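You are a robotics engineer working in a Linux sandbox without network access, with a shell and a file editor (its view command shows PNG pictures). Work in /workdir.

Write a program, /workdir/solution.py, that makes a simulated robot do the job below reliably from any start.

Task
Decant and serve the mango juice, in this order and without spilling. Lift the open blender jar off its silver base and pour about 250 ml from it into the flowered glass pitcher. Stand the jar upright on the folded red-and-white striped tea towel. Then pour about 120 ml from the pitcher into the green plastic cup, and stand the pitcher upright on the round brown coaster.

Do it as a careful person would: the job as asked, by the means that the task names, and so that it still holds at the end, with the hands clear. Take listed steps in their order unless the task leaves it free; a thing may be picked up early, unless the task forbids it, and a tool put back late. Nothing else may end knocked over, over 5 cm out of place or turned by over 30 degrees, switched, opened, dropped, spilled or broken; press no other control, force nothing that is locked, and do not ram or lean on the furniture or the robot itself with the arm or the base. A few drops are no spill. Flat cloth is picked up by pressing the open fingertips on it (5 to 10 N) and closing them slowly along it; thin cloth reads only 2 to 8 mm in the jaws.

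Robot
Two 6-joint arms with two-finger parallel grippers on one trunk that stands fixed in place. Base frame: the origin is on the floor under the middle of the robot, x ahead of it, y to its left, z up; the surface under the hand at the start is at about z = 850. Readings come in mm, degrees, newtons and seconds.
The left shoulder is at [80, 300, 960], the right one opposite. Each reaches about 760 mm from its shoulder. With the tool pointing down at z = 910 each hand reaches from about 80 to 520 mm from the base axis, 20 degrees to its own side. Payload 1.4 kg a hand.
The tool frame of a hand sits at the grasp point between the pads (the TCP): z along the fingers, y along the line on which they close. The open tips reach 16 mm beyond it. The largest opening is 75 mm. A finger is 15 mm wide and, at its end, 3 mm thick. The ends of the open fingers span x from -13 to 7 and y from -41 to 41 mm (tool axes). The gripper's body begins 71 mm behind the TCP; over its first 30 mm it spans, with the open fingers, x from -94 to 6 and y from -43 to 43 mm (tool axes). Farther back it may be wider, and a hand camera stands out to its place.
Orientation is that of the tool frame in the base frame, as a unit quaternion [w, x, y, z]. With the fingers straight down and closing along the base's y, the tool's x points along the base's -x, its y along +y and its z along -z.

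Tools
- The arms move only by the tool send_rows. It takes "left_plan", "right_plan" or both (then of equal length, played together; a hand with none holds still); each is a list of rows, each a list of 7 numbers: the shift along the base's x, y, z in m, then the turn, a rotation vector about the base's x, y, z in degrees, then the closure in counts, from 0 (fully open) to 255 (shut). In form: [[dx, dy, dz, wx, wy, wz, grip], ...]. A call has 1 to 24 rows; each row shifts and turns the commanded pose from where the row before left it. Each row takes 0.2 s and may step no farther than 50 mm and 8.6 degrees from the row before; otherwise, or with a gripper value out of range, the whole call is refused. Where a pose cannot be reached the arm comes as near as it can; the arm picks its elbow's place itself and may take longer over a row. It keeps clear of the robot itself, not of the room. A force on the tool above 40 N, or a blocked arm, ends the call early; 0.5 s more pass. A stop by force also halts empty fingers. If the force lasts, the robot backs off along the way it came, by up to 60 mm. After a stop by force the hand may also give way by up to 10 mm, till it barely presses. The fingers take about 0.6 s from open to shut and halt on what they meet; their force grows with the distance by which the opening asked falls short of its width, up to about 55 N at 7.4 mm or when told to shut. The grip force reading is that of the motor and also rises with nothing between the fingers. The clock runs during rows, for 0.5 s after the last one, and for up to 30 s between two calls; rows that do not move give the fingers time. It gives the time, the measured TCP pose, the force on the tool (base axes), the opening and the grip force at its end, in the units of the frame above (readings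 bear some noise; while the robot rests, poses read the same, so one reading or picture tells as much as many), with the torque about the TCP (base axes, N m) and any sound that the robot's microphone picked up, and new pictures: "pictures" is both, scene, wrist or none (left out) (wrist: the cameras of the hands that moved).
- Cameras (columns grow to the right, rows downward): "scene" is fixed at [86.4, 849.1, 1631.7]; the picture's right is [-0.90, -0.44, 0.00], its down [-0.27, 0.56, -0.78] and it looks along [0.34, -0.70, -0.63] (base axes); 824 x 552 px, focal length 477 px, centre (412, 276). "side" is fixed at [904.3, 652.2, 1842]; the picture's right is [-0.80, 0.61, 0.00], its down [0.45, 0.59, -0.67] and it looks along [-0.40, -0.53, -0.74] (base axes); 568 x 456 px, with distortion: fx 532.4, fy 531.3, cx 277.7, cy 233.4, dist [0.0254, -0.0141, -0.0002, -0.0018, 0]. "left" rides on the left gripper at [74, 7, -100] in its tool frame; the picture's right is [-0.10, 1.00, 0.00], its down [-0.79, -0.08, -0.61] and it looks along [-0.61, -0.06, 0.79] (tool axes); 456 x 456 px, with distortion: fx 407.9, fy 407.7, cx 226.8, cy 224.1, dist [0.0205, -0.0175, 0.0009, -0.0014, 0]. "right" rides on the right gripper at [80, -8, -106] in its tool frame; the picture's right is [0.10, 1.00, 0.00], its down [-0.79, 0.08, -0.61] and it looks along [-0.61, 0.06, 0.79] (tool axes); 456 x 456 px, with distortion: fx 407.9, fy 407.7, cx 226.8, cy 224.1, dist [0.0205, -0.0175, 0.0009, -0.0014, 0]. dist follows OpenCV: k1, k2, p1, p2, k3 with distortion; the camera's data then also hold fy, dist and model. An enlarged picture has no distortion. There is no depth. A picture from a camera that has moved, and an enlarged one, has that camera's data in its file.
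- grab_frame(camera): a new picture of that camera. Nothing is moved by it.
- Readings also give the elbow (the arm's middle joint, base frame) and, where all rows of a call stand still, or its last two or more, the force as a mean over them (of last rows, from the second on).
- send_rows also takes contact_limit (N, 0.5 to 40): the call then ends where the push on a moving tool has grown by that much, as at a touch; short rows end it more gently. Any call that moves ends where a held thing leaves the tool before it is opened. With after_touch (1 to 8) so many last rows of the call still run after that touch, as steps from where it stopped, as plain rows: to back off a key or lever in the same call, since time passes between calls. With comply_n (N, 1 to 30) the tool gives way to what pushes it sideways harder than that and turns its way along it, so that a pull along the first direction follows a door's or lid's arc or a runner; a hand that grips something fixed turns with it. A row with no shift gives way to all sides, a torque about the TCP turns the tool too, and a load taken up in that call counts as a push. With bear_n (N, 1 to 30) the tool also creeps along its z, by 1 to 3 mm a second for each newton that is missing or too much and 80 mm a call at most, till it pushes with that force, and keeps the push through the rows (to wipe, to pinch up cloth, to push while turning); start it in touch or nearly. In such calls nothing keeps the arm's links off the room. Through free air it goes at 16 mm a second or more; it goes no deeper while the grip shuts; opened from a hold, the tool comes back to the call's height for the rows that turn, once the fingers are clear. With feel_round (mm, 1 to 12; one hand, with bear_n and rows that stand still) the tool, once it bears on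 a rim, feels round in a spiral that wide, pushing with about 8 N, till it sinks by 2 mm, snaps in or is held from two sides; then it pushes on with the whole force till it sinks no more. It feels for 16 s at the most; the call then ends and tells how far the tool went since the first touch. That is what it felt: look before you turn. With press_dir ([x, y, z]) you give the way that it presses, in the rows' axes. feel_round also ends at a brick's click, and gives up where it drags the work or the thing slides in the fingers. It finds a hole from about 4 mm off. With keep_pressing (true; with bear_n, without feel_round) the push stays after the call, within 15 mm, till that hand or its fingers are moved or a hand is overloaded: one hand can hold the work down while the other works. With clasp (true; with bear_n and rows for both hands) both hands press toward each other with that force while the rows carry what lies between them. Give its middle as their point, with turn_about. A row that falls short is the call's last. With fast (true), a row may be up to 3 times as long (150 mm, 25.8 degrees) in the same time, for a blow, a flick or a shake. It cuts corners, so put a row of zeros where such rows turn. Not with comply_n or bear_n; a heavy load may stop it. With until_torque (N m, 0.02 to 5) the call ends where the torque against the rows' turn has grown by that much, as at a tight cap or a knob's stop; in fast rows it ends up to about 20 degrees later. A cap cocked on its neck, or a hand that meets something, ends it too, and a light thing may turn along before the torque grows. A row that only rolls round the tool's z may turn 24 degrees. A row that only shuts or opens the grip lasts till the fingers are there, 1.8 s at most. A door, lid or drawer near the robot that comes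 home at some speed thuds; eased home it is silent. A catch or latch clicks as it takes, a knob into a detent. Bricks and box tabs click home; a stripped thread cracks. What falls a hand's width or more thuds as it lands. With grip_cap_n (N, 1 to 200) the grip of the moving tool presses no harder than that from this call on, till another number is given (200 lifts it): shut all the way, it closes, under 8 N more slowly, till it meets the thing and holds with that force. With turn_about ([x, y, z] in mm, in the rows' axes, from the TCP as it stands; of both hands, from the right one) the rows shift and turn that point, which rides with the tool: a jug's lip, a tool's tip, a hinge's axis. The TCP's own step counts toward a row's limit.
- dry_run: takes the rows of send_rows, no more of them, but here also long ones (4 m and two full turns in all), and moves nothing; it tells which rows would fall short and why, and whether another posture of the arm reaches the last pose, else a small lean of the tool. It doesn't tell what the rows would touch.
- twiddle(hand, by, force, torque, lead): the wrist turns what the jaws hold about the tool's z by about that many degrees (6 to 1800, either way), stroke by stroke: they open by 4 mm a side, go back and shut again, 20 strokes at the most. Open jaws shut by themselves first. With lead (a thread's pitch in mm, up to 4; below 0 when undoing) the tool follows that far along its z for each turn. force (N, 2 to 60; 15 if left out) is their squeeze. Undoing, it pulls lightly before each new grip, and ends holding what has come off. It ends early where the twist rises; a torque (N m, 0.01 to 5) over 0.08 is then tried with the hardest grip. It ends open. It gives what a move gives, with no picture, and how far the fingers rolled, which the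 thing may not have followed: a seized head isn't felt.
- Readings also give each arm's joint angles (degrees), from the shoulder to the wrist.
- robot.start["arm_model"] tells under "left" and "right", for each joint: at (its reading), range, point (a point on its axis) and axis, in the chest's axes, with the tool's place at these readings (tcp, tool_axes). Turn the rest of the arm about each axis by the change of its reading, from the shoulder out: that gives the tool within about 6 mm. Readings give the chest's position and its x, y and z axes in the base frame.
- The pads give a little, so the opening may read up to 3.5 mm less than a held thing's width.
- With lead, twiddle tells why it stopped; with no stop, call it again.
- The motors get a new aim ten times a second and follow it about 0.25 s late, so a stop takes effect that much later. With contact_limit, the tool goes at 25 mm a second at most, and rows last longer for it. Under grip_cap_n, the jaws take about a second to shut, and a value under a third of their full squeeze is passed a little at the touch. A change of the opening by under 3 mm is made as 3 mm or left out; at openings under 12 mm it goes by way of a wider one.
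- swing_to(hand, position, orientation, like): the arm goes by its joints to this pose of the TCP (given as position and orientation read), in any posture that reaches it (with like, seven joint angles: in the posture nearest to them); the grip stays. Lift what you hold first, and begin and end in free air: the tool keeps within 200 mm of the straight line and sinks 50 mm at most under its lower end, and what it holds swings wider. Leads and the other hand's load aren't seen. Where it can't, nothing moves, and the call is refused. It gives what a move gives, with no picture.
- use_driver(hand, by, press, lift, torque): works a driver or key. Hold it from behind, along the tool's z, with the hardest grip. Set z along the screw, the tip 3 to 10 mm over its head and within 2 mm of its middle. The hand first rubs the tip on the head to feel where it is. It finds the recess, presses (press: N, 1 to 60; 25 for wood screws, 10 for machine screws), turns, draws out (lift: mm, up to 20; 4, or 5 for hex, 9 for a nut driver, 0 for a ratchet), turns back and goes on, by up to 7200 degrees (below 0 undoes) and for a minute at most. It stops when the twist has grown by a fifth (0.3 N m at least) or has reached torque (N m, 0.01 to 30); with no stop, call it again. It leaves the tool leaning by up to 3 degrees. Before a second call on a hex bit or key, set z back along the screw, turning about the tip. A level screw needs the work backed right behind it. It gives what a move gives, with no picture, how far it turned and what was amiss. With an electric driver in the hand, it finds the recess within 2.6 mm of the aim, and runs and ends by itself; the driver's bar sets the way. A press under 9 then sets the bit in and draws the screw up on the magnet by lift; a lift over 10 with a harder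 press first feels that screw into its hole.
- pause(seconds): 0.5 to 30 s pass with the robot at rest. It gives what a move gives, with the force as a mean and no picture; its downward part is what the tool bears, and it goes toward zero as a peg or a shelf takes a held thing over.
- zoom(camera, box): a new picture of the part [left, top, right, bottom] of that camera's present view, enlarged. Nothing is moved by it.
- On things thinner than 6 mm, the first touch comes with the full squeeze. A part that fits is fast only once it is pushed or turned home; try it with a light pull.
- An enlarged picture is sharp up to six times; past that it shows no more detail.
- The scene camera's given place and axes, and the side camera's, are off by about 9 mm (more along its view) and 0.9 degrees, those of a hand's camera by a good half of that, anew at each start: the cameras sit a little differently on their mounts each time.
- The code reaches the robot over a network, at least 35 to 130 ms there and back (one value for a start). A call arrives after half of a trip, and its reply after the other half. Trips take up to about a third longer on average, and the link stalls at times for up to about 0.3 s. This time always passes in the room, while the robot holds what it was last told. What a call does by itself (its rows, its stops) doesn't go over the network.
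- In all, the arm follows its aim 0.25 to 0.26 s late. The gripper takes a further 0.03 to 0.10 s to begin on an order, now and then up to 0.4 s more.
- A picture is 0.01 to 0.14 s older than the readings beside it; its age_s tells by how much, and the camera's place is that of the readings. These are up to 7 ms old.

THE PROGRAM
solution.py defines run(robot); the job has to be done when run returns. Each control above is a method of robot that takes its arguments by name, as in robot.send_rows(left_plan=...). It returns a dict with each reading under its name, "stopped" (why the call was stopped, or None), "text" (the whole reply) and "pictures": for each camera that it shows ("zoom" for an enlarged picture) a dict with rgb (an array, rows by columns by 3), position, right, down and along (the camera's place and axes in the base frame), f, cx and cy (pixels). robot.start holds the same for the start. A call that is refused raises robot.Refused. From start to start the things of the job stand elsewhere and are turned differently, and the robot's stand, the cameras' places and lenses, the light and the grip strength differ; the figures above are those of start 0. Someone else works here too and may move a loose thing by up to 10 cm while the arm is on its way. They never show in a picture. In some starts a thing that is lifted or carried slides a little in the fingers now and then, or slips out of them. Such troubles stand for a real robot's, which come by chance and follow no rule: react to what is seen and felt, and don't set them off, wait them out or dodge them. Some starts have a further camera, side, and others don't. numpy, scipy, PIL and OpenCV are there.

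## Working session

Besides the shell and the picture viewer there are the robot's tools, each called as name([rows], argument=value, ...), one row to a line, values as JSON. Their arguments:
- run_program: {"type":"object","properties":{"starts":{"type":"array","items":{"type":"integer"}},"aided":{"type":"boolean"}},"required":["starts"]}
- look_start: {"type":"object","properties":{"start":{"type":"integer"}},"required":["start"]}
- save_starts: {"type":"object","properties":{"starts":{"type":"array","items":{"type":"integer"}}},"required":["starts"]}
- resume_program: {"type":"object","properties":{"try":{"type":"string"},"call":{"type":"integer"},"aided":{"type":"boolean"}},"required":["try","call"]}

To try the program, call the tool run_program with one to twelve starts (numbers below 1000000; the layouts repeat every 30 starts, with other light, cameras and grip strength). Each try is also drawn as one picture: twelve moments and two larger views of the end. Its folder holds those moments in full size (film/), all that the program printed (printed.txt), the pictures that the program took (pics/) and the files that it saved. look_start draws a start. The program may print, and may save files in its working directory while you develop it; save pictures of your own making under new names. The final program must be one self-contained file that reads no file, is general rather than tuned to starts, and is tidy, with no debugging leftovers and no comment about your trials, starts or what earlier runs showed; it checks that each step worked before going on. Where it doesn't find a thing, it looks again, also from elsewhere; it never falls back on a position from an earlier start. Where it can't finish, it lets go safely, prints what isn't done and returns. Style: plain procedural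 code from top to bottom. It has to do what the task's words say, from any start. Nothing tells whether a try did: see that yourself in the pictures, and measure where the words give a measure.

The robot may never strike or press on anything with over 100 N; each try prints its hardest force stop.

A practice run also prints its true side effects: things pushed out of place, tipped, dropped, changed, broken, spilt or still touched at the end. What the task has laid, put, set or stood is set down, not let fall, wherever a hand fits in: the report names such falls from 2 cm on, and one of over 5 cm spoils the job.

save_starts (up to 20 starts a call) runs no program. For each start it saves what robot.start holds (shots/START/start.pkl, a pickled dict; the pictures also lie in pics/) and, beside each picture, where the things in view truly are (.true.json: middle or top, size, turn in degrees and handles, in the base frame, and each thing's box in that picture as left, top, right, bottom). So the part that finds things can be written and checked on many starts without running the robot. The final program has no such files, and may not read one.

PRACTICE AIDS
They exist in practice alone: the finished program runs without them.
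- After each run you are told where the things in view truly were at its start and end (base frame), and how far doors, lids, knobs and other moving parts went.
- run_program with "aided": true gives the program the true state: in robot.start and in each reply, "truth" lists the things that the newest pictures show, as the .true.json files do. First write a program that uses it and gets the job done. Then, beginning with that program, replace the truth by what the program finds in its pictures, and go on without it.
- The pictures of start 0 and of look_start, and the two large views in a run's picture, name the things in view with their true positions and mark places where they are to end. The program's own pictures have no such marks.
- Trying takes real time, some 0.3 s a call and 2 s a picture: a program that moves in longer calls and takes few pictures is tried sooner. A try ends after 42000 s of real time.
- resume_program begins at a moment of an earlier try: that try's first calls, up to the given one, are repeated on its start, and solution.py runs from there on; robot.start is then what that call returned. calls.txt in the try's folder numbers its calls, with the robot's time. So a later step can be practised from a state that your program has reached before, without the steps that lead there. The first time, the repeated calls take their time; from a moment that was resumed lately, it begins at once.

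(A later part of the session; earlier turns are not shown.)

resume_program(try="013_start27", call=130)

```text
start 27: the program ran to its end; ended at 278 s after 55 calls; force stops 0; side effects: blender jar is still touched; picture: runs/022_start27/film.png
truly, at the start (base frame, mm): blender jar middle [777.0, 270.0, 1116.0], turned 123.0 degrees; flowered glass pitcher middle [591.0, 60.0, 958.0], turned -173.0 degrees; folded tea towel middle [413.0, 502.0, 858.0], turned -84.0 degrees; plastic cup middle [412.0, -114.0, 900.0], turned -84.0 degrees; coaster middle [386.0, 259.0, 853.0], turned -42.0 degrees; drinking glass middle [640.0, -320.0, 912.0], turned -50.0 degrees; drinking glass middle [625.0, -200.0, 912.0], turned -70.0 degrees; drinking glass middle [650.0, -450.0, 912.0], turned -30.0 degrees; blender speed dial middle [695.0, 250.0, 936.0], turned to 0.0 degrees (shut 0.0, open 120.0); pulse button middle [703.0, 270.0, 902.0], slid to -0.0 (shut 0.0, open 3.0); drinking glass middle [635.0, -80.0, 912.0], turned -90.0 degrees; mango middle [718.0, 498.0, 883.0], turned -28.0 degrees; blender base middle [790.0, 250.0, 931.0], turned -90.0 degrees; right counter cupboard door middle [364.0, -293.0, 485.0], turned to 0.0 degrees (shut 0.0, open 108.0); left counter cupboard door middle [364.0, 193.0, 485.0], turned to 0.0 degrees (shut 0.0, open 108.0); mango middle [750.0, 577.0, 884.0], turned -20.0 degrees
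truly, at the end (base frame, mm): blender jar middle [595.0, 282.0, 1171.0], turned 124.0 degrees; flowered glass pitcher middle [591.0, 60.0, 958.0], turned -173.0 degrees; folded tea towel middle [413.0, 502.0, 858.0], turned -84.0 degrees; plastic cup middle [412.0, -114.0, 900.0], turned -84.0 degrees; coaster middle [386.0, 259.0, 853.0], turned -42.0 degrees; blender speed dial middle [695.0, 250.0, 936.0], turned to 0.0 degrees (shut 0.0, open 120.0); drive coupling middle [790.0, 250.0, 993.0], turned to -0.0 degrees (shut 0.0, open 360.0); pulse button middle [703.0, 270.0, 902.0], slid to -0.0 (shut 0.0, open 3.0); safety pin middle [790.0, 212.0, 1000.0], slid to -0.0 (shut 0.0, open 5.0); blender base middle [789.0, 250.0, 931.0], turned -90.0 degrees; mango middle [718.0, 498.0, 883.0], turned -28.0 degrees; mango middle [750.0, 577.0, 884.0], turned -20.0 degrees; green tray middle [781.0, 564.0, 864.0], turned -115.0 degrees
truly, parts that move: blender speed dial turns from 0 (shut) to 120 (open) degrees: 0 at the start, 0 to 0 on the way, 0 at the end; pulse button slides from 0 (shut) to 3 (open) mm: -0 at the start, -0 to -0 on the way, -0 at the end; right counter cupboard door turns from 0 (shut) to 108 (open) degrees: 0 at the start, 0 to 0 on the way, 0 at the end; left counter cupboard door turns from 0 (shut) to 108 (open) degrees: 0 at the start, 0 to 0 on the way, 0 at the end; drive coupling turns from 0 (shut) to 360 (open) degrees: -0 at the start, -0 to -0 on the way, -0 at the end; safety pin slides from 0 (shut) to 5 (open) mm: -0 at the start, -0 to -0 on the way, -0 at the end
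q2- STOP 212.0 177 [ -5.4  -6.4 -18. ] [ 714.  342. 1155.] [-16.   2. -11.]
q2+  221.2 127 [  4.7 -22.3  -2.1] [ 721.  339. 1165.] [ 8. -0. -8.]
q4-  222.1 131 [  4.9 -22.4  -3.6] [ 722.  339. 1172.] [-17.   2. -18.]
q4+  223.1 120 [  5.  -21.8  -1.8] [ 720.  339. 1173.] [-10.   1. -16.]
q3+  224.0 112 [  4.8 -20.   -3.1] [ 720.  339. 1165.] [ 5.  0. -6.]
q3-  224.9 125 [  4.9 -21.9  -3. ] [ 720.  340. 1168.] [ -5.   0. -11.]
in small STOP 226.4 144 [  0.  -14.5  -8.6] [ 716.  341. 1148.] [-12.   2.  -6.]
in small STOP 236.2 166 [ -3.3 -11.9  -9.7] [ 714.  343. 1150.] [-13.   1.  -8.]
in small STOP 245.7 164 [ -4.  -10.1 -11.2] [ 712.  344. 1152.] [-14.   2.  -8.]
in small  254.7 170 [ -5.1  -9.8 -10.6] [ 712.  343. 1146.] [24. -2. -1.]
in small  255.7 144 [ -4.6  -7.3 -10.2] [ 703.  343. 1172.] [23. -2.  1.]
out  256.6 131 [-2.9 -8.1 -9.4] [ 716.  343. 1184.] [ 1.  1. -8.]
in zeros  258.8 150 [ -2.4 -12.   -8.4] [ 698.  344. 1165.] [16. -2. -2.]
out  259.7 116 [ -0.8 -10.3  -6.9] [ 713.  345. 1199.] [ -8.   1. -11.]
in back  261.4 128 [ -0.4 -12.4  -8. ] [ 691.  345. 1186.] [ 0. -0. -9.]
out STOP 262.9 109 [  1.5 -13.5  -5.6] [ 708.  345. 1206.] [-12.   1.  -4.]
in up  272.2 166 [ -1.2 -16.2  -8.7] [ 698.  346. 1162.] [ 7. -0. -7.]
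in limit  273.6 144 [ -3.7  -7.8 -12. ] [ 673.  346. 1184.] [15. -1. -2.]
in long  276.1 134 [ -3.7  -7.2 -12.6] [ 572.  346. 1213.] [14. -1.  0.]
in  277.1 130 [ -3.7  -6.8 -12.9] [ 551.  346. 1218.] [ 9. -1. -4.]
down  278.0 133 [ -4.1  -6.3 -13.7] [ 549.  346. 1198.] [ 3.  0. -7.]
```

```bash
cd /workdir && ls && wc -l src/*.py && cat mk2.sh && cat src/a_geo.py src/b_shapes.py
```

```text
dev
mk.sh
mk2.sh
mont.py
pics
pr.sh
runs
shots
solution.py
src
start0
tab.py
v
  208 src/a_geo.py
  124 src/b_shapes.py
  131 src/c_know.py
  104 src/d_move.py
  264 src/e_plan.py
  121 src/f_view.py
  438 src/g_see.py
   54 src/g_tell.py
  501 src/h_task.py
 1945 total
#!/bin/bash
# mk2.sh [extra dev files]: development build with logging
cd /workdir; cat src/[a-h]_*.py "$@" dev/dbg.py > solution.py
"""Decant juice from the blender jar into the pitcher, then serve a cup of it.

Lengths are in mm, angles in degrees, forces in N and volumes in ml.  Poses are 4 x 4
matrices; most functions take whole arrays of them.  A thing's frame has its origin under
the middle of its foot, z along its axis and x toward its handle.
"""
import cv2
import numpy as np
from scipy.spatial import cKDTree
from scipy.spatial.transform import Rotation

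JAR_POUR = 250.0
CUP_POUR = 120.0
COUNTER = 850.0
HANDS = {"left": 1.0, "right": -1.0}
OTHER = {"left": "right", "right": "left"}
UP = np.array([0.0, 0.0, 1.0])

S = {}      # what the program knows and has commanded; filled by run()


class GiveUp(Exception):
    """A step cannot be done safely."""


class Stopped(GiveUp):
    """An arm has met something."""


class Slipped(GiveUp):
    """A vessel has left the jaws."""


# ---------------------------------------------------------------- poses

def shift(x=0.0, y=0.0, z=0.0):
    xyz = np.stack(np.broadcast_arrays(x, y, z), -1)
    T = np.tile(np.eye(4), xyz.shape[:-1] + (1, 1))
    T[..., :3, 3] = xyz
    return T


def turn(axis, angle):
    a = np.radians(angle)
    i, j = ("xyz".index(axis) + 1) % 3, ("xyz".index(axis) + 2) % 3
    T = np.tile(np.eye(4), np.shape(a) + (1, 1))
    T[..., i, i] = T[..., j, j] = np.cos(a)
    T[..., j, i], T[..., i, j] = np.sin(a), -np.sin(a)
    return T


def inv(T):
    return np.linalg.inv(T)


def place(T):
    return T[..., :3, 3]


def carry(T, points):
    """Points (n, 3) of the frame T, in the outer frame."""
    return np.asarray(points, float) @ np.swapaxes(T[..., :3, :3], -1, -2) + T[..., None, :3, 3]


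def nudge(T, d):
    """T shifted by d[:3] and turned about its own origin by the rotation vector d[3:]."""
    d = np.asarray(d, float)
    R = Rotation.from_rotvec(np.radians(d[..., 3:]).reshape(-1, 3)).as_matrix()
    out = shift(*np.moveaxis(place(T) + d[..., :3], -1, 0))
    out[..., :3, :3] = R.reshape(d.shape[:-1] + (3, 3)) @ T[..., :3, :3]
    return out


def between(A, B):
    """The d for which nudge(A, d) is B."""
    R = B[..., :3, :3] @ np.swapaxes(A[..., :3, :3], -1, -2)
    w = Rotation.from_matrix(R.reshape(-1, 3, 3)).as_rotvec().reshape(R.shape[:-1])
    return np.concatenate([place(B) - place(A), np.degrees(w)], -1)


def blend(A, B, n=12):
    return nudge(A, np.linspace(0, 1, n)[:, None] * between(A, B))


def size(v):
    return np.linalg.norm(v, axis=-1)


def unit(v):
    return v / np.maximum(size(v), 1e-9)[..., None]


def yaw_of(T):
    return np.degrees(np.arctan2(T[..., 1, 0], T[..., 0, 0]))


def tilt_of(T):
    return np.degrees(np.arccos(np.clip(T[..., 2, 2], -1, 1)))


def upright(point, yaw):
    return shift(*np.moveaxis(np.asarray(point, float), -1, 0)) @ turn("z", yaw)


def ring(r, z, n=12):
    a = np.arange(n) * 2 * np.pi / n
    return np.stack([r * np.cos(a), r * np.sin(a), np.full(n, float(z))], -1)


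def together(*balls):
    """Several sets of balls (centres, radii) as one."""
    return tuple(np.concatenate(part) for part in zip(*balls))


def grid(*values):
    return [v.ravel() for v in np.meshgrid(*values, indexing="ij")]


def pointing(yaw, pitch):
    """The tool with its fingers toward yaw and pitch below level, its camera underneath."""
    return turn("z", yaw) @ turn("y", 90.0 + np.asarray(pitch))


# ---------------------------------------------------------------- the arms

ARM_ROOT = np.array([60.0, 300.0, 960.0])
SHOULDER, UPPER_ARM, FOREARM, WRIST = 20.0, 264.0, 252.3, 74.0
WRIST_IN_TOOL = np.array([-43.7, 0.0, -166.4])
ELBOW_STRAIGHT = 13.76
JOINT_LOW = np.array([-148, -88, -90, -88, 2, -118.0])
JOINT_HIGH = np.array([173, 118, 175, 88, 178, 118.0])
STIFFNESS = np.radians([80, 80, 80, 10, 10, 10.0]) * 1000      # N mm per degree
FRICTION = np.array([0.12, 0.4, 0.5, 0.42, 0.3, 0.3])          # degrees of lag
FRICTION_PER_SAG = np.array([0, 0.09, 0.07, 0.025, 0.025, 0.015])
NO_LOAD = np.zeros(4)       # a load is (weight * its place in the tool frame, weight)

# Balls (x, y, z, radius) round the hand in the tool frame: fingers, body, wrist and camera.
HAND_BALLS = np.array([
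    [-5, 0, -4, 30], [-18, 30, -52, 36], [-18, -30, -52, 36], [-22, 0, -86, 46],
    [-66, 0, -86, 46], [-44, 0, -128, 38], [-44, 0, -166, 44], [12, 0, -130, 14],
    [45, 0, -120, 14], [78, 0, -110, 22.0]])


def joints_for(hand, T):
    """Joint angles for a tool pose; beyond reach, the elbow's angle falls under straight."""
    s = HANDS[hand]
    x, y, z = T[..., :3, 0], T[..., :3, 1], T[..., :3, 2]
    d = carry(T, WRIST_IN_TOOL[None])[..., 0, :] - ARM_ROOT * [1, s, 1]
    swing = np.arctan2(d[..., 1], d[..., 0])
    out = np.stack([np.cos(swing), np.sin(swing), 0 * swing], -1)
    pitch = np.arctan2((z * out).sum(-1), z[..., 2])
    pitch = np.where(pitch < -1.0, pitch + 2 * np.pi, pitch)
    r = np.hypot(d[..., 0], d[..., 1]) - SHOULDER - WRIST * np.sin(pitch)
    h = d[..., 2] - WRIST * np.cos(pitch)
    c = (r * r + h * h - UPPER_ARM ** 2 - FOREARM ** 2) / (2 * UPPER_ARM * FOREARM)
    elbow = np.arccos(np.clip(c, -1, 1)) - np.maximum(c - 1, 0)
    q2 = np.arctan2(r, h) - np.arctan2(FOREARM * np.sin(elbow), UPPER_ARM + FOREARM * np.cos(elbow))
    q3 = elbow + np.radians(ELBOW_STRAIGHT)
    q5 = np.pi / 2 + s * np.arcsin(np.clip((z * np.cross(UP, out)).sum(-1), -1, 1))
    under = out * np.cos(pitch)[..., None] - UP * np.sin(pitch)[..., None]
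    q6 = s * np.arctan2((under * y).sum(-1), (under * x).sum(-1))
    return np.degrees(np.stack([-s * swing, q2, q3, pitch - q2 - q3, q5, q6], -1))


def arm_frames(hand, q):
    """The frames of the six joints and of the tool."""
    s = HANDS[hand]
    root = shift(*(ARM_ROOT * [1, s, 1])) @ turn("z", -s * q[..., 0])
    shoulder = root @ shift(SHOULDER) @ turn("y", q[..., 1])
    elbow = shoulder @ shift(z=UPPER_ARM) @ turn("y", q[..., 2] - ELBOW_STRAIGHT)
    pitch = elbow @ shift(z=FOREARM) @ turn("y", q[..., 3] + ELBOW_STRAIGHT)
    yaw = pitch @ shift(z=WRIST) @ turn("x", -s * (q[..., 4] - 90))
    roll = yaw @ turn("z", -s * q[..., 5])
    return root, shoulder, elbow, pitch, yaw, roll, roll @ shift(*-WRIST_IN_TOOL)


def tool_at(hand, q):
    return arm_frames(hand, q)[-1]


def sag(hand, q, load):
    """How far each joint must be commanded beyond its aim to bear a load."""
    s = HANDS[hand]
    *frames, tool = arm_frames(hand, q)
    moment = (tool[..., :3, :] @ load[..., None])[..., 0]
    torques = [sign * (F[..., :3, axis] * np.cross(moment - load[..., 3:] * place(F), UP)).sum(-1)
               for F, axis, sign in zip(frames, (2, 1, 1, 1, 0, 2), (-s, 1, 1, 1, -s, -s))]
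    return np.stack(torques, -1) / STIFFNESS


def joint_room(hand, q, load=NO_LOAD):
    """Degrees left to the joint limits with this load, or the reach left in steps of 1.5 mm."""
    q = q - S["pose"][hand]
    both = np.stack([q, q + sag(hand, q, load)]) if load[3] else q[None]
    bend = q[..., 2] - ELBOW_STRAIGHT
    reach = np.where(bend > 0, bend ** 2 / 51, bend / 0.44)
    return np.minimum(np.minimum(both - JOINT_LOW, JOINT_HIGH - both).min((0, -1)), reach / 1.5)


def arm_balls(hand, q):
    """Centres and radii of balls that cover the hand and the arm."""
    _, shoulder, elbow, pitch, _, _, tool = arm_frames(hand, q)
    along = np.array([0.25, 0.5, 0.75, 1.0])[:, None] * UP
    centres = [carry(tool, HAND_BALLS[:, :3]), carry(pitch, [[0, 0, 37], [-58, 0, 68]]),
               carry(elbow, along * FOREARM), carry(shoulder, along * UPPER_ARM)]
    return np.concatenate(centres, -2), np.r_[HAND_BALLS[:, 3], 42, 42, 46, 36, 34, 42, 42, 42, 42, 50]


# ---------------------------------------------------------------- the things

# Upright cones (x, bottom z, top z, bottom radius, top radius) that cover each thing.
BULK = {
    "jar": [(0, 0, 232, 53, 64), (82, 55, 232, 16, 16), (104, 55, 232, 15, 15)],
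    "pitcher": [(0, 0, 165, 70, 42), (0, 165, 216, 42, 49), (-48, 195, 216, 8, 12),
                (66, 180, 207, 14, 14), (91, 100, 200, 11, 11)],
    "cup": [(0, 0, 100, 29, 38)],
    "glass": [(0, 0, 125, 35, 35)],
    "blender": [(0, 0, 112, 110, 110), (0, 112, 165, 98, 62)],
    "towel": [(0, 0, 17, 100, 100)],
    "coaster": [(0, 0, 6, 50, 50)],
}
HEIGHT = {name: max(cone[2] for cone in cones) for name, cones in BULK.items()}
# Balls (z, radius) that stand for a thing where it hides another.
SCREEN = {
    "jar": [(35, 54), (85, 56), (135, 56), (185, 58)],
    "pitcher": [(35, 66), (95, 55), (160, 42)],
    "cup": [(28, 30), (50, 31), (72, 33)],
    "blender": [(50, 85), (90, 85), (115, 75)],
}
JAR_SEAT = 150.0        # the jar's foot above the foot of the blender

# The inside of each vessel as (radius, z), the tip of its spout, and its weight and centre.
INSIDE = {
    "jar": [(45.5, 14), (45.5, 38), (46.7, 50), (51.4, 74), (56, 167), (59.5, 232)],
    "pitcher": [(56, 5), (62, 10), (64, 18), (64.5, 28), (63, 40), (53, 92), (43.5, 137), (39.3, 167),
                (40, 187), (45, 205), (48, 214)],
    "cup": [(26, 3), (35, 100)],
}
LIP = {"jar": np.array([-66.0, 0, 232]), "pitcher": np.array([-59.0, 0, 216])}
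EMPTY = {"jar": (5.9, [14, 0, 85]), "pitcher": (8.2, [8, 0, 95])}
JUICE_WEIGHT = 0.0103

# Where the lip is held while tilting: (tilt, distance back from the mouth, height over it).
POUR_PATH = {
    "jar": np.array([(0, 110, 170), (30, 70, 145), (50, 30, 98), (60, 10, 70), (70, 4, 48),
                     (80, 4, 33), (95, 4, 26)]),
    "pitcher": np.array([(0, 60, 260), (30, 50, 235), (50, 30, 180), (70, 8, 92), (80, 4, 48),
                         (88, 4, 32), (105, 4, 30)]),
}


def skin(name):
    """Points on the outside of a thing."""
    rings = [ring(r0 + (r1 - r0) * t, z0 + (z1 - z0) * t, 10 if r0 > 20 else 2) + [x, 0, 0]
             for x, z0, z1, r0, r1 in BULK[name] for t in np.linspace(0, 1, 2 + (z1 - z0) // 80)]
    return np.concatenate(rings)


def inner_radius(name, z):
    r, zs = np.array(INSIDE[name], float).T
    return np.interp(z, zs, r, left=0)


def volume_under(name, level):
    z = np.linspace(INSIDE[name][0][1], max(level, INSIDE[name][0][1]), 60)
    return np.pi * np.mean(inner_radius(name, z) ** 2) * (z[-1] - z[0]) / 1000


def level_of(name, volume):
    z = np.linspace(INSIDE[name][0][1], HEIGHT[name], 60)
    return np.interp(volume, [volume_under(name, level) for level in z], z)


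def cells(name, tilt):
    """Millilitre by millilitre, the inside of a tilted vessel from its lowest place up."""
    x, z = grid(np.arange(-69, 70, 2.0), np.arange(1, HEIGHT[name], 2.0))
    ml = 2 * np.sqrt(np.maximum(inner_radius(name, z) ** 2 - x * x, 0)) * 4 / 1000
    height = x * np.sin(np.radians(tilt)) + z * np.cos(np.radians(tilt))
    order = np.argsort(np.where(ml > 0, height, np.inf))[:np.count_nonzero(ml)]
    return np.stack([x, 0 * x, z], -1)[order], height[order], ml[order]


def kept_at(name, tilt):
    """What a vessel can still hold at this tilt."""
    _, height, ml = cells(name, tilt)
    r, z = np.array(INSIDE[name][1:], float).T
    brink = (z * np.cos(np.radians(tilt)) - r * np.sin(np.radians(tilt)))[z > 150].max()
    return ml[height < brink].sum()


def tilt_keeping(name, volume):
    tilts = np.arange(105, 30, -2.5)
    return np.interp(volume, [kept_at(name, t) for t in tilts], tilts)


def load_of(name, grasp, tilt=0.0):
    """The load on a tool that holds the vessel at the pose grasp of the vessel's frame."""
    weight, centre = EMPTY[name]
    points, _, ml = cells(name, tilt)
    juice = JUICE_WEIGHT * ml * (np.cumsum(ml) <= S["juice"][name])
    return inv(grasp) @ np.r_[weight * np.array(centre) + juice @ points, weight + juice.sum()]


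def handle_grasps(name):
    """Tool poses across the handle, from either side: the jaws close toward the vessel."""
    if name == "jar":
        side, pitch, z = grid([-90, 90], [-20, -15, -11, -8, -4, 0, 5], [108, 134])
        bar = shift(101 + 0.04 * z, 0, z) @ turn("y", 2.3)
    else:
        side, pitch, z = grid([-90, 90], np.arange(0, 31, 5), [137])
        bar = shift(93, 0, z)
    return bar @ pointing(side, pitch) @ shift(z=8)


def rim_grasps():
    """Tool poses that pinch the pitcher's rim lengthwise, away from its spout and handle."""
    spot, side, pitch = grid([-130, -110, -90, -70, -50, 50, 70, 90, 110, 130], [-1, 1], [20, 30, 40])
    lean = turn("z", spot) @ shift(40, 8 * side, 204) @ turn("y", 10)
    return lean @ pointing(90 * side, pitch)


def pouring(name, mouth, yaw, tilt):
    """The pose of a vessel at this tilt on its way to pour into the given mouth."""
    tilts, back, height = POUR_PATH[name].T
    lip = shift(np.interp(tilt, tilts, back), 0, np.interp(tilt, tilts, height))
    return upright(mouth, yaw) @ lip @ turn("y", -np.asarray(tilt)) @ shift(*-LIP[name])


def top_of(name):
    return place(located(name)) + HEIGHT[name] * UP
```

```bash
cd /workdir && cat src/c_know.py src/d_move.py
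```

```text
# ---------------------------------------------------------------- what is known, and how well
#
# One Kalman filter holds the poses of the things and of the cameras, and the offsets of the
# joints from their readings.  A hand's camera and a held vessel hang on that hand.

OFFSET_SPREAD = np.array([0.8, 1.5, 1.7, 2.5, 1.5, 2.4])


def spread(mm, degrees):
    """The covariance of a pose with these standard deviations."""
    return np.diag(np.r_[np.broadcast_to(mm, 3), np.broadcast_to(degrees, 3)] ** 2.0)


def standing_spread(mm, yaw):
    return spread([mm, mm, 0.5], [0.15, 0.15, yaw])


def grip_spread(name, mm, degrees):
    """The covariance of a held vessel that shifts and turns about the grasp point."""
    T = S["pose"][name]
    A = between(T, nudge(np.eye(4), 0.01 * np.eye(6)) @ T).T / 0.01
    return A @ spread(mm, degrees) @ A.T


def block(name):
    k = 6 * S["order"].index(name)
    return slice(k, k + 6)


def believe(name, value, cov, parent=None):
    """Start a pose, or an arm's offsets, afresh."""
    if name not in S["order"]:
        S["order"].append(name)
        S["cov"] = np.pad(S["cov"], (0, 6))
    S["pose"][name], S["parent"][name] = value, parent
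    S["cov"][block(name)] = S["cov"][:, block(name)] = 0
    doubt(name, cov)


def doubt(name, cov):
    S["cov"][block(name), block(name)] += cov


def posture(hand):
    """The true angles of an arm's joints."""
    return S["read"][hand] + S["pose"][hand]


def located(name, dx=None):
    """The pose of a tool, camera or thing, optionally for a change dx of the filter's state."""
    if name is None:
        return np.eye(4)
    d = np.zeros(6) if dx is None else dx[..., block(name)]
    if name in HANDS:
        return tool_at(name, posture(name) + d)
    return located(S["parent"][name], dx) @ nudge(S["pose"][name], d)


def seen_from(frame, name):
    """A pose in another frame, and its derivative by the filter's state."""
    dx = np.eye(len(S["cov"])) * 0.01
    T = inv(located(frame)) @ located(name)
    return T, between(T, inv(located(frame, dx)) @ located(name, dx)).T / 0.01


def hang(name, parent):
    """Let a thing move with a hand from now on, or with none."""
    T, H = seen_from(parent, name)
    F = np.eye(len(S["cov"]))
    F[block(name)] = H
    S["cov"], S["pose"][name], S["parent"][name] = F @ S["cov"] @ F.T, T, parent


def correct(H, residual, noise):
    """Take in the measurement H dx = residual, which has the covariance noise."""
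    P = S["cov"]
    gain = np.linalg.solve(H @ P @ H.T + noise, H @ P).T
    P = P - gain @ H @ P
    S["cov"], dx = (P + P.T) / 2, gain @ residual
    for name in S["order"]:
        if name in HANDS:
            S["pose"][name] = S["pose"][name] + dx[block(name)]
            S[name]["aim"] = S[name]["aim"] + dx[block(name)]
        else:
            S["pose"][name] = nudge(S["pose"][name], dx[block(name)])


def camera_pose(picture):
    T = shift(*picture["position"])
    axes = np.array([picture["right"], picture["down"], picture["along"]], float).T
    T[:3, :3] = Rotation.from_matrix(axes).as_matrix()
    return T


def reading(reply, hand):
    w, x, y, z = reply[hand + "_orientation"]
    T = shift(*reply[hand + "_position"])
    T[:3, :3] = Rotation.from_quat([x, y, z, w]).as_matrix()
    return T


def take_readings(reply):
    """Follow the arms' readings; play in the joints and in the grip adds doubt as they move."""
    read = {hand: np.delete(reply[hand + "_joint angles"], 2) for hand in HANDS}
    for hand in HANDS:
        moved = np.minimum(np.abs(read[hand] - S["read"][hand]).max() / 15, 1)
        doubt(hand, np.diag((0.12 * OFFSET_SPREAD) ** 2) * moved)
        if S[hand]["holds"]:
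            doubt(S[hand]["holds"], grip_spread(S[hand]["holds"], 0.8, 0.6) * moved)
        S[hand].update(width=reply[hand + "_gripper_width"], squeeze=reply[hand + "_grip_force"])
    S["read"] = read


def begin(robot):
    start = robot.start
    S.clear()
    S.update(robot=robot, random=np.random.default_rng(1), pose={}, parent={}, order=[], cov=np.zeros((0, 0)),
             found=[], lens={}, done=0, clutter=UNSURVEYED, juice={"jar": 430.0, "pitcher": 0.0, "cup": 0.0},
             read={hand: np.delete(start[hand + "_joint angles"], 2) for hand in HANDS})
    for hand in HANDS:
        S[hand] = dict(aim=S["read"][hand], command=reading(start, hand), trim=np.zeros(6), lag=np.zeros(6),
                       load=NO_LOAD, holds=None, gripped=0.0, opening=75.0, width=75.0)
        believe(hand, np.zeros(6), np.diag(OFFSET_SPREAD ** 2))
    for camera, picture in start["pictures"].items():
        S["lens"][camera] = dict(picture, size=np.array(picture["rgb"].shape[1::-1]), white=white_of(picture["rgb"]))
        if camera in HANDS:
            believe(camera + " camera", inv(reading(start, camera)) @ camera_pose(picture), spread(4.5, 0.35), camera)
        else:
            believe(camera + " camera", camera_pose(picture), spread(8.0, 0.7))


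# ---------------------------------------------------------------- moving a soft arm

def rows_for(hand, postures, loads):
    """Rows that command the postures, each beyond its aim by the sag and the friction."""
    arm, rows = S[hand], []
    grip = int(round(255 * (1 - arm["opening"] / 75)))
    for q, load in zip(postures, loads):
        arm["lag"] = np.clip(arm["lag"] + 8 * (q - arm["aim"]), -1, 1)
        bend = sag(hand, q, load)
        lead = (FRICTION + FRICTION_PER_SAG * np.abs(bend)) * arm["lag"]
        command = tool_at(hand, np.clip(q - S["pose"][hand] + bend + lead + arm["trim"], JOINT_LOW, JOINT_HIGH))
        step = between(arm["command"], command)
        parts = int(max(size(step[:3]) / 49, size(step[3:]) / 8.5)) + 1
        rows += [[*map(float, step / parts * [0.001, 0.001, 0.001, 1, 1, 1]), grip]] * parts
        arm.update(aim=q, load=load, command=command)
    return rows


def play(hand, rows):
    """Send rows to the robot; gives why it stopped, if it did."""
    for k in range(0, len(rows), 24):
        reply = S["robot"].send_rows(**{hand + "_plan": rows[k:k + 24]})
        take_readings(reply)
        if reply["stopped"]:
            S[hand].update(aim=posture(hand), command=reading(reply, hand))
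            return reply["stopped"]
    return None


def send(hand, postures, loads):
    """Command the postures, and check that the arm went on and that it still holds its vessel."""
    arm = S[hand]
    stopped = play(hand, rows_for(hand, postures, loads))
    if arm["holds"] and (arm["squeeze"] < 10 or arm["width"] < 0.4 * arm["gripped"]):
        raise Slipped(f"the {arm['holds']} slipped out of the {hand} hand")
    if stopped:
        if arm["holds"]:
            play(hand, rows_for(hand, [arm["aim"]], [arm["load"]]))     # a stop takes the lead for the sag away
        raise Stopped(f"the {hand} arm was {stopped}")


def follow(hand, path, pace=1.0, load=None, rows=2):
    """Ease along a path of postures, while the load changes to the given one."""
    arm = S[hand]
    path = np.vstack([arm["aim"], path])
    tools = tool_at(hand, path)
    steps = between(tools[:-1], tools[1:])
    lengths = [size(steps[:, :3]) / 22, size(steps[:, 3:]) / 4, abs(np.diff(path, axis=0)).max(-1) / 5]
    way = np.r_[0, np.cumsum(np.max(lengths, 0) / pace + 1e-6)]
    calls = int(way[-1] / 22) + 1
    rows = max(int(way[-1] / calls) + 2, rows)
    t = np.linspace(0, 1, rows + 1)[1:]
    first, last = arm["load"], arm["load"] if load is None else load
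    for k in range(calls):
        share = (k + t - 0.4 * np.sin(2 * np.pi * t) / (2 * np.pi)) / calls
        postures = np.stack([np.interp(share * way[-1], way, joint) for joint in path.T], -1)
        send(hand, postures, first + share[:, None] * (last - first))


def aimed(hand):
    return tool_at(hand, S[hand]["aim"])


def slide(hand, tools, **how):
    """Move the tool through the given poses on straight lines."""
    corners = np.concatenate([aimed(hand)[None], tools.reshape(-1, 4, 4)])
    line = np.concatenate([blend(A, B, 7)[1:] for A, B in zip(corners, corners[1:])])
    follow(hand, joints_for(hand, line), **how)


def go(hand, path):
    follow(hand, path, 0.9 if S[hand]["holds"] else 1.4)


def travel(hand, T):
    """Take the tool to the pose T, round whatever is in the way."""
    go(hand, route(hand, joints_for(hand, T)))


def settle(hand, mm=1.5):
    """Trim the command until the arm is where it aims."""
    arm = S[hand]
    for _ in range(3):
        off = between(located(hand), aimed(hand))
        if size(off[:3]) < mm and size(off[3:]) < 0.4 * mm:
            return
        arm["trim"] = np.clip(arm["trim"] + 0.7 * (arm["aim"] - posture(hand)), -6, 6)
        follow(hand, arm["aim"])


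def relax(hand):
    """Aim at where the arm is, so that it pushes no more than its load needs."""
    S[hand].update(aim=posture(hand), trim=np.zeros(6), lag=np.zeros(6))


def set_jaws(hand, opening):
    S[hand]["opening"] = opening
    follow(hand, S[hand]["aim"], rows=5)


def wait(seconds):
    take_readings(S["robot"].pause(seconds=seconds))
```

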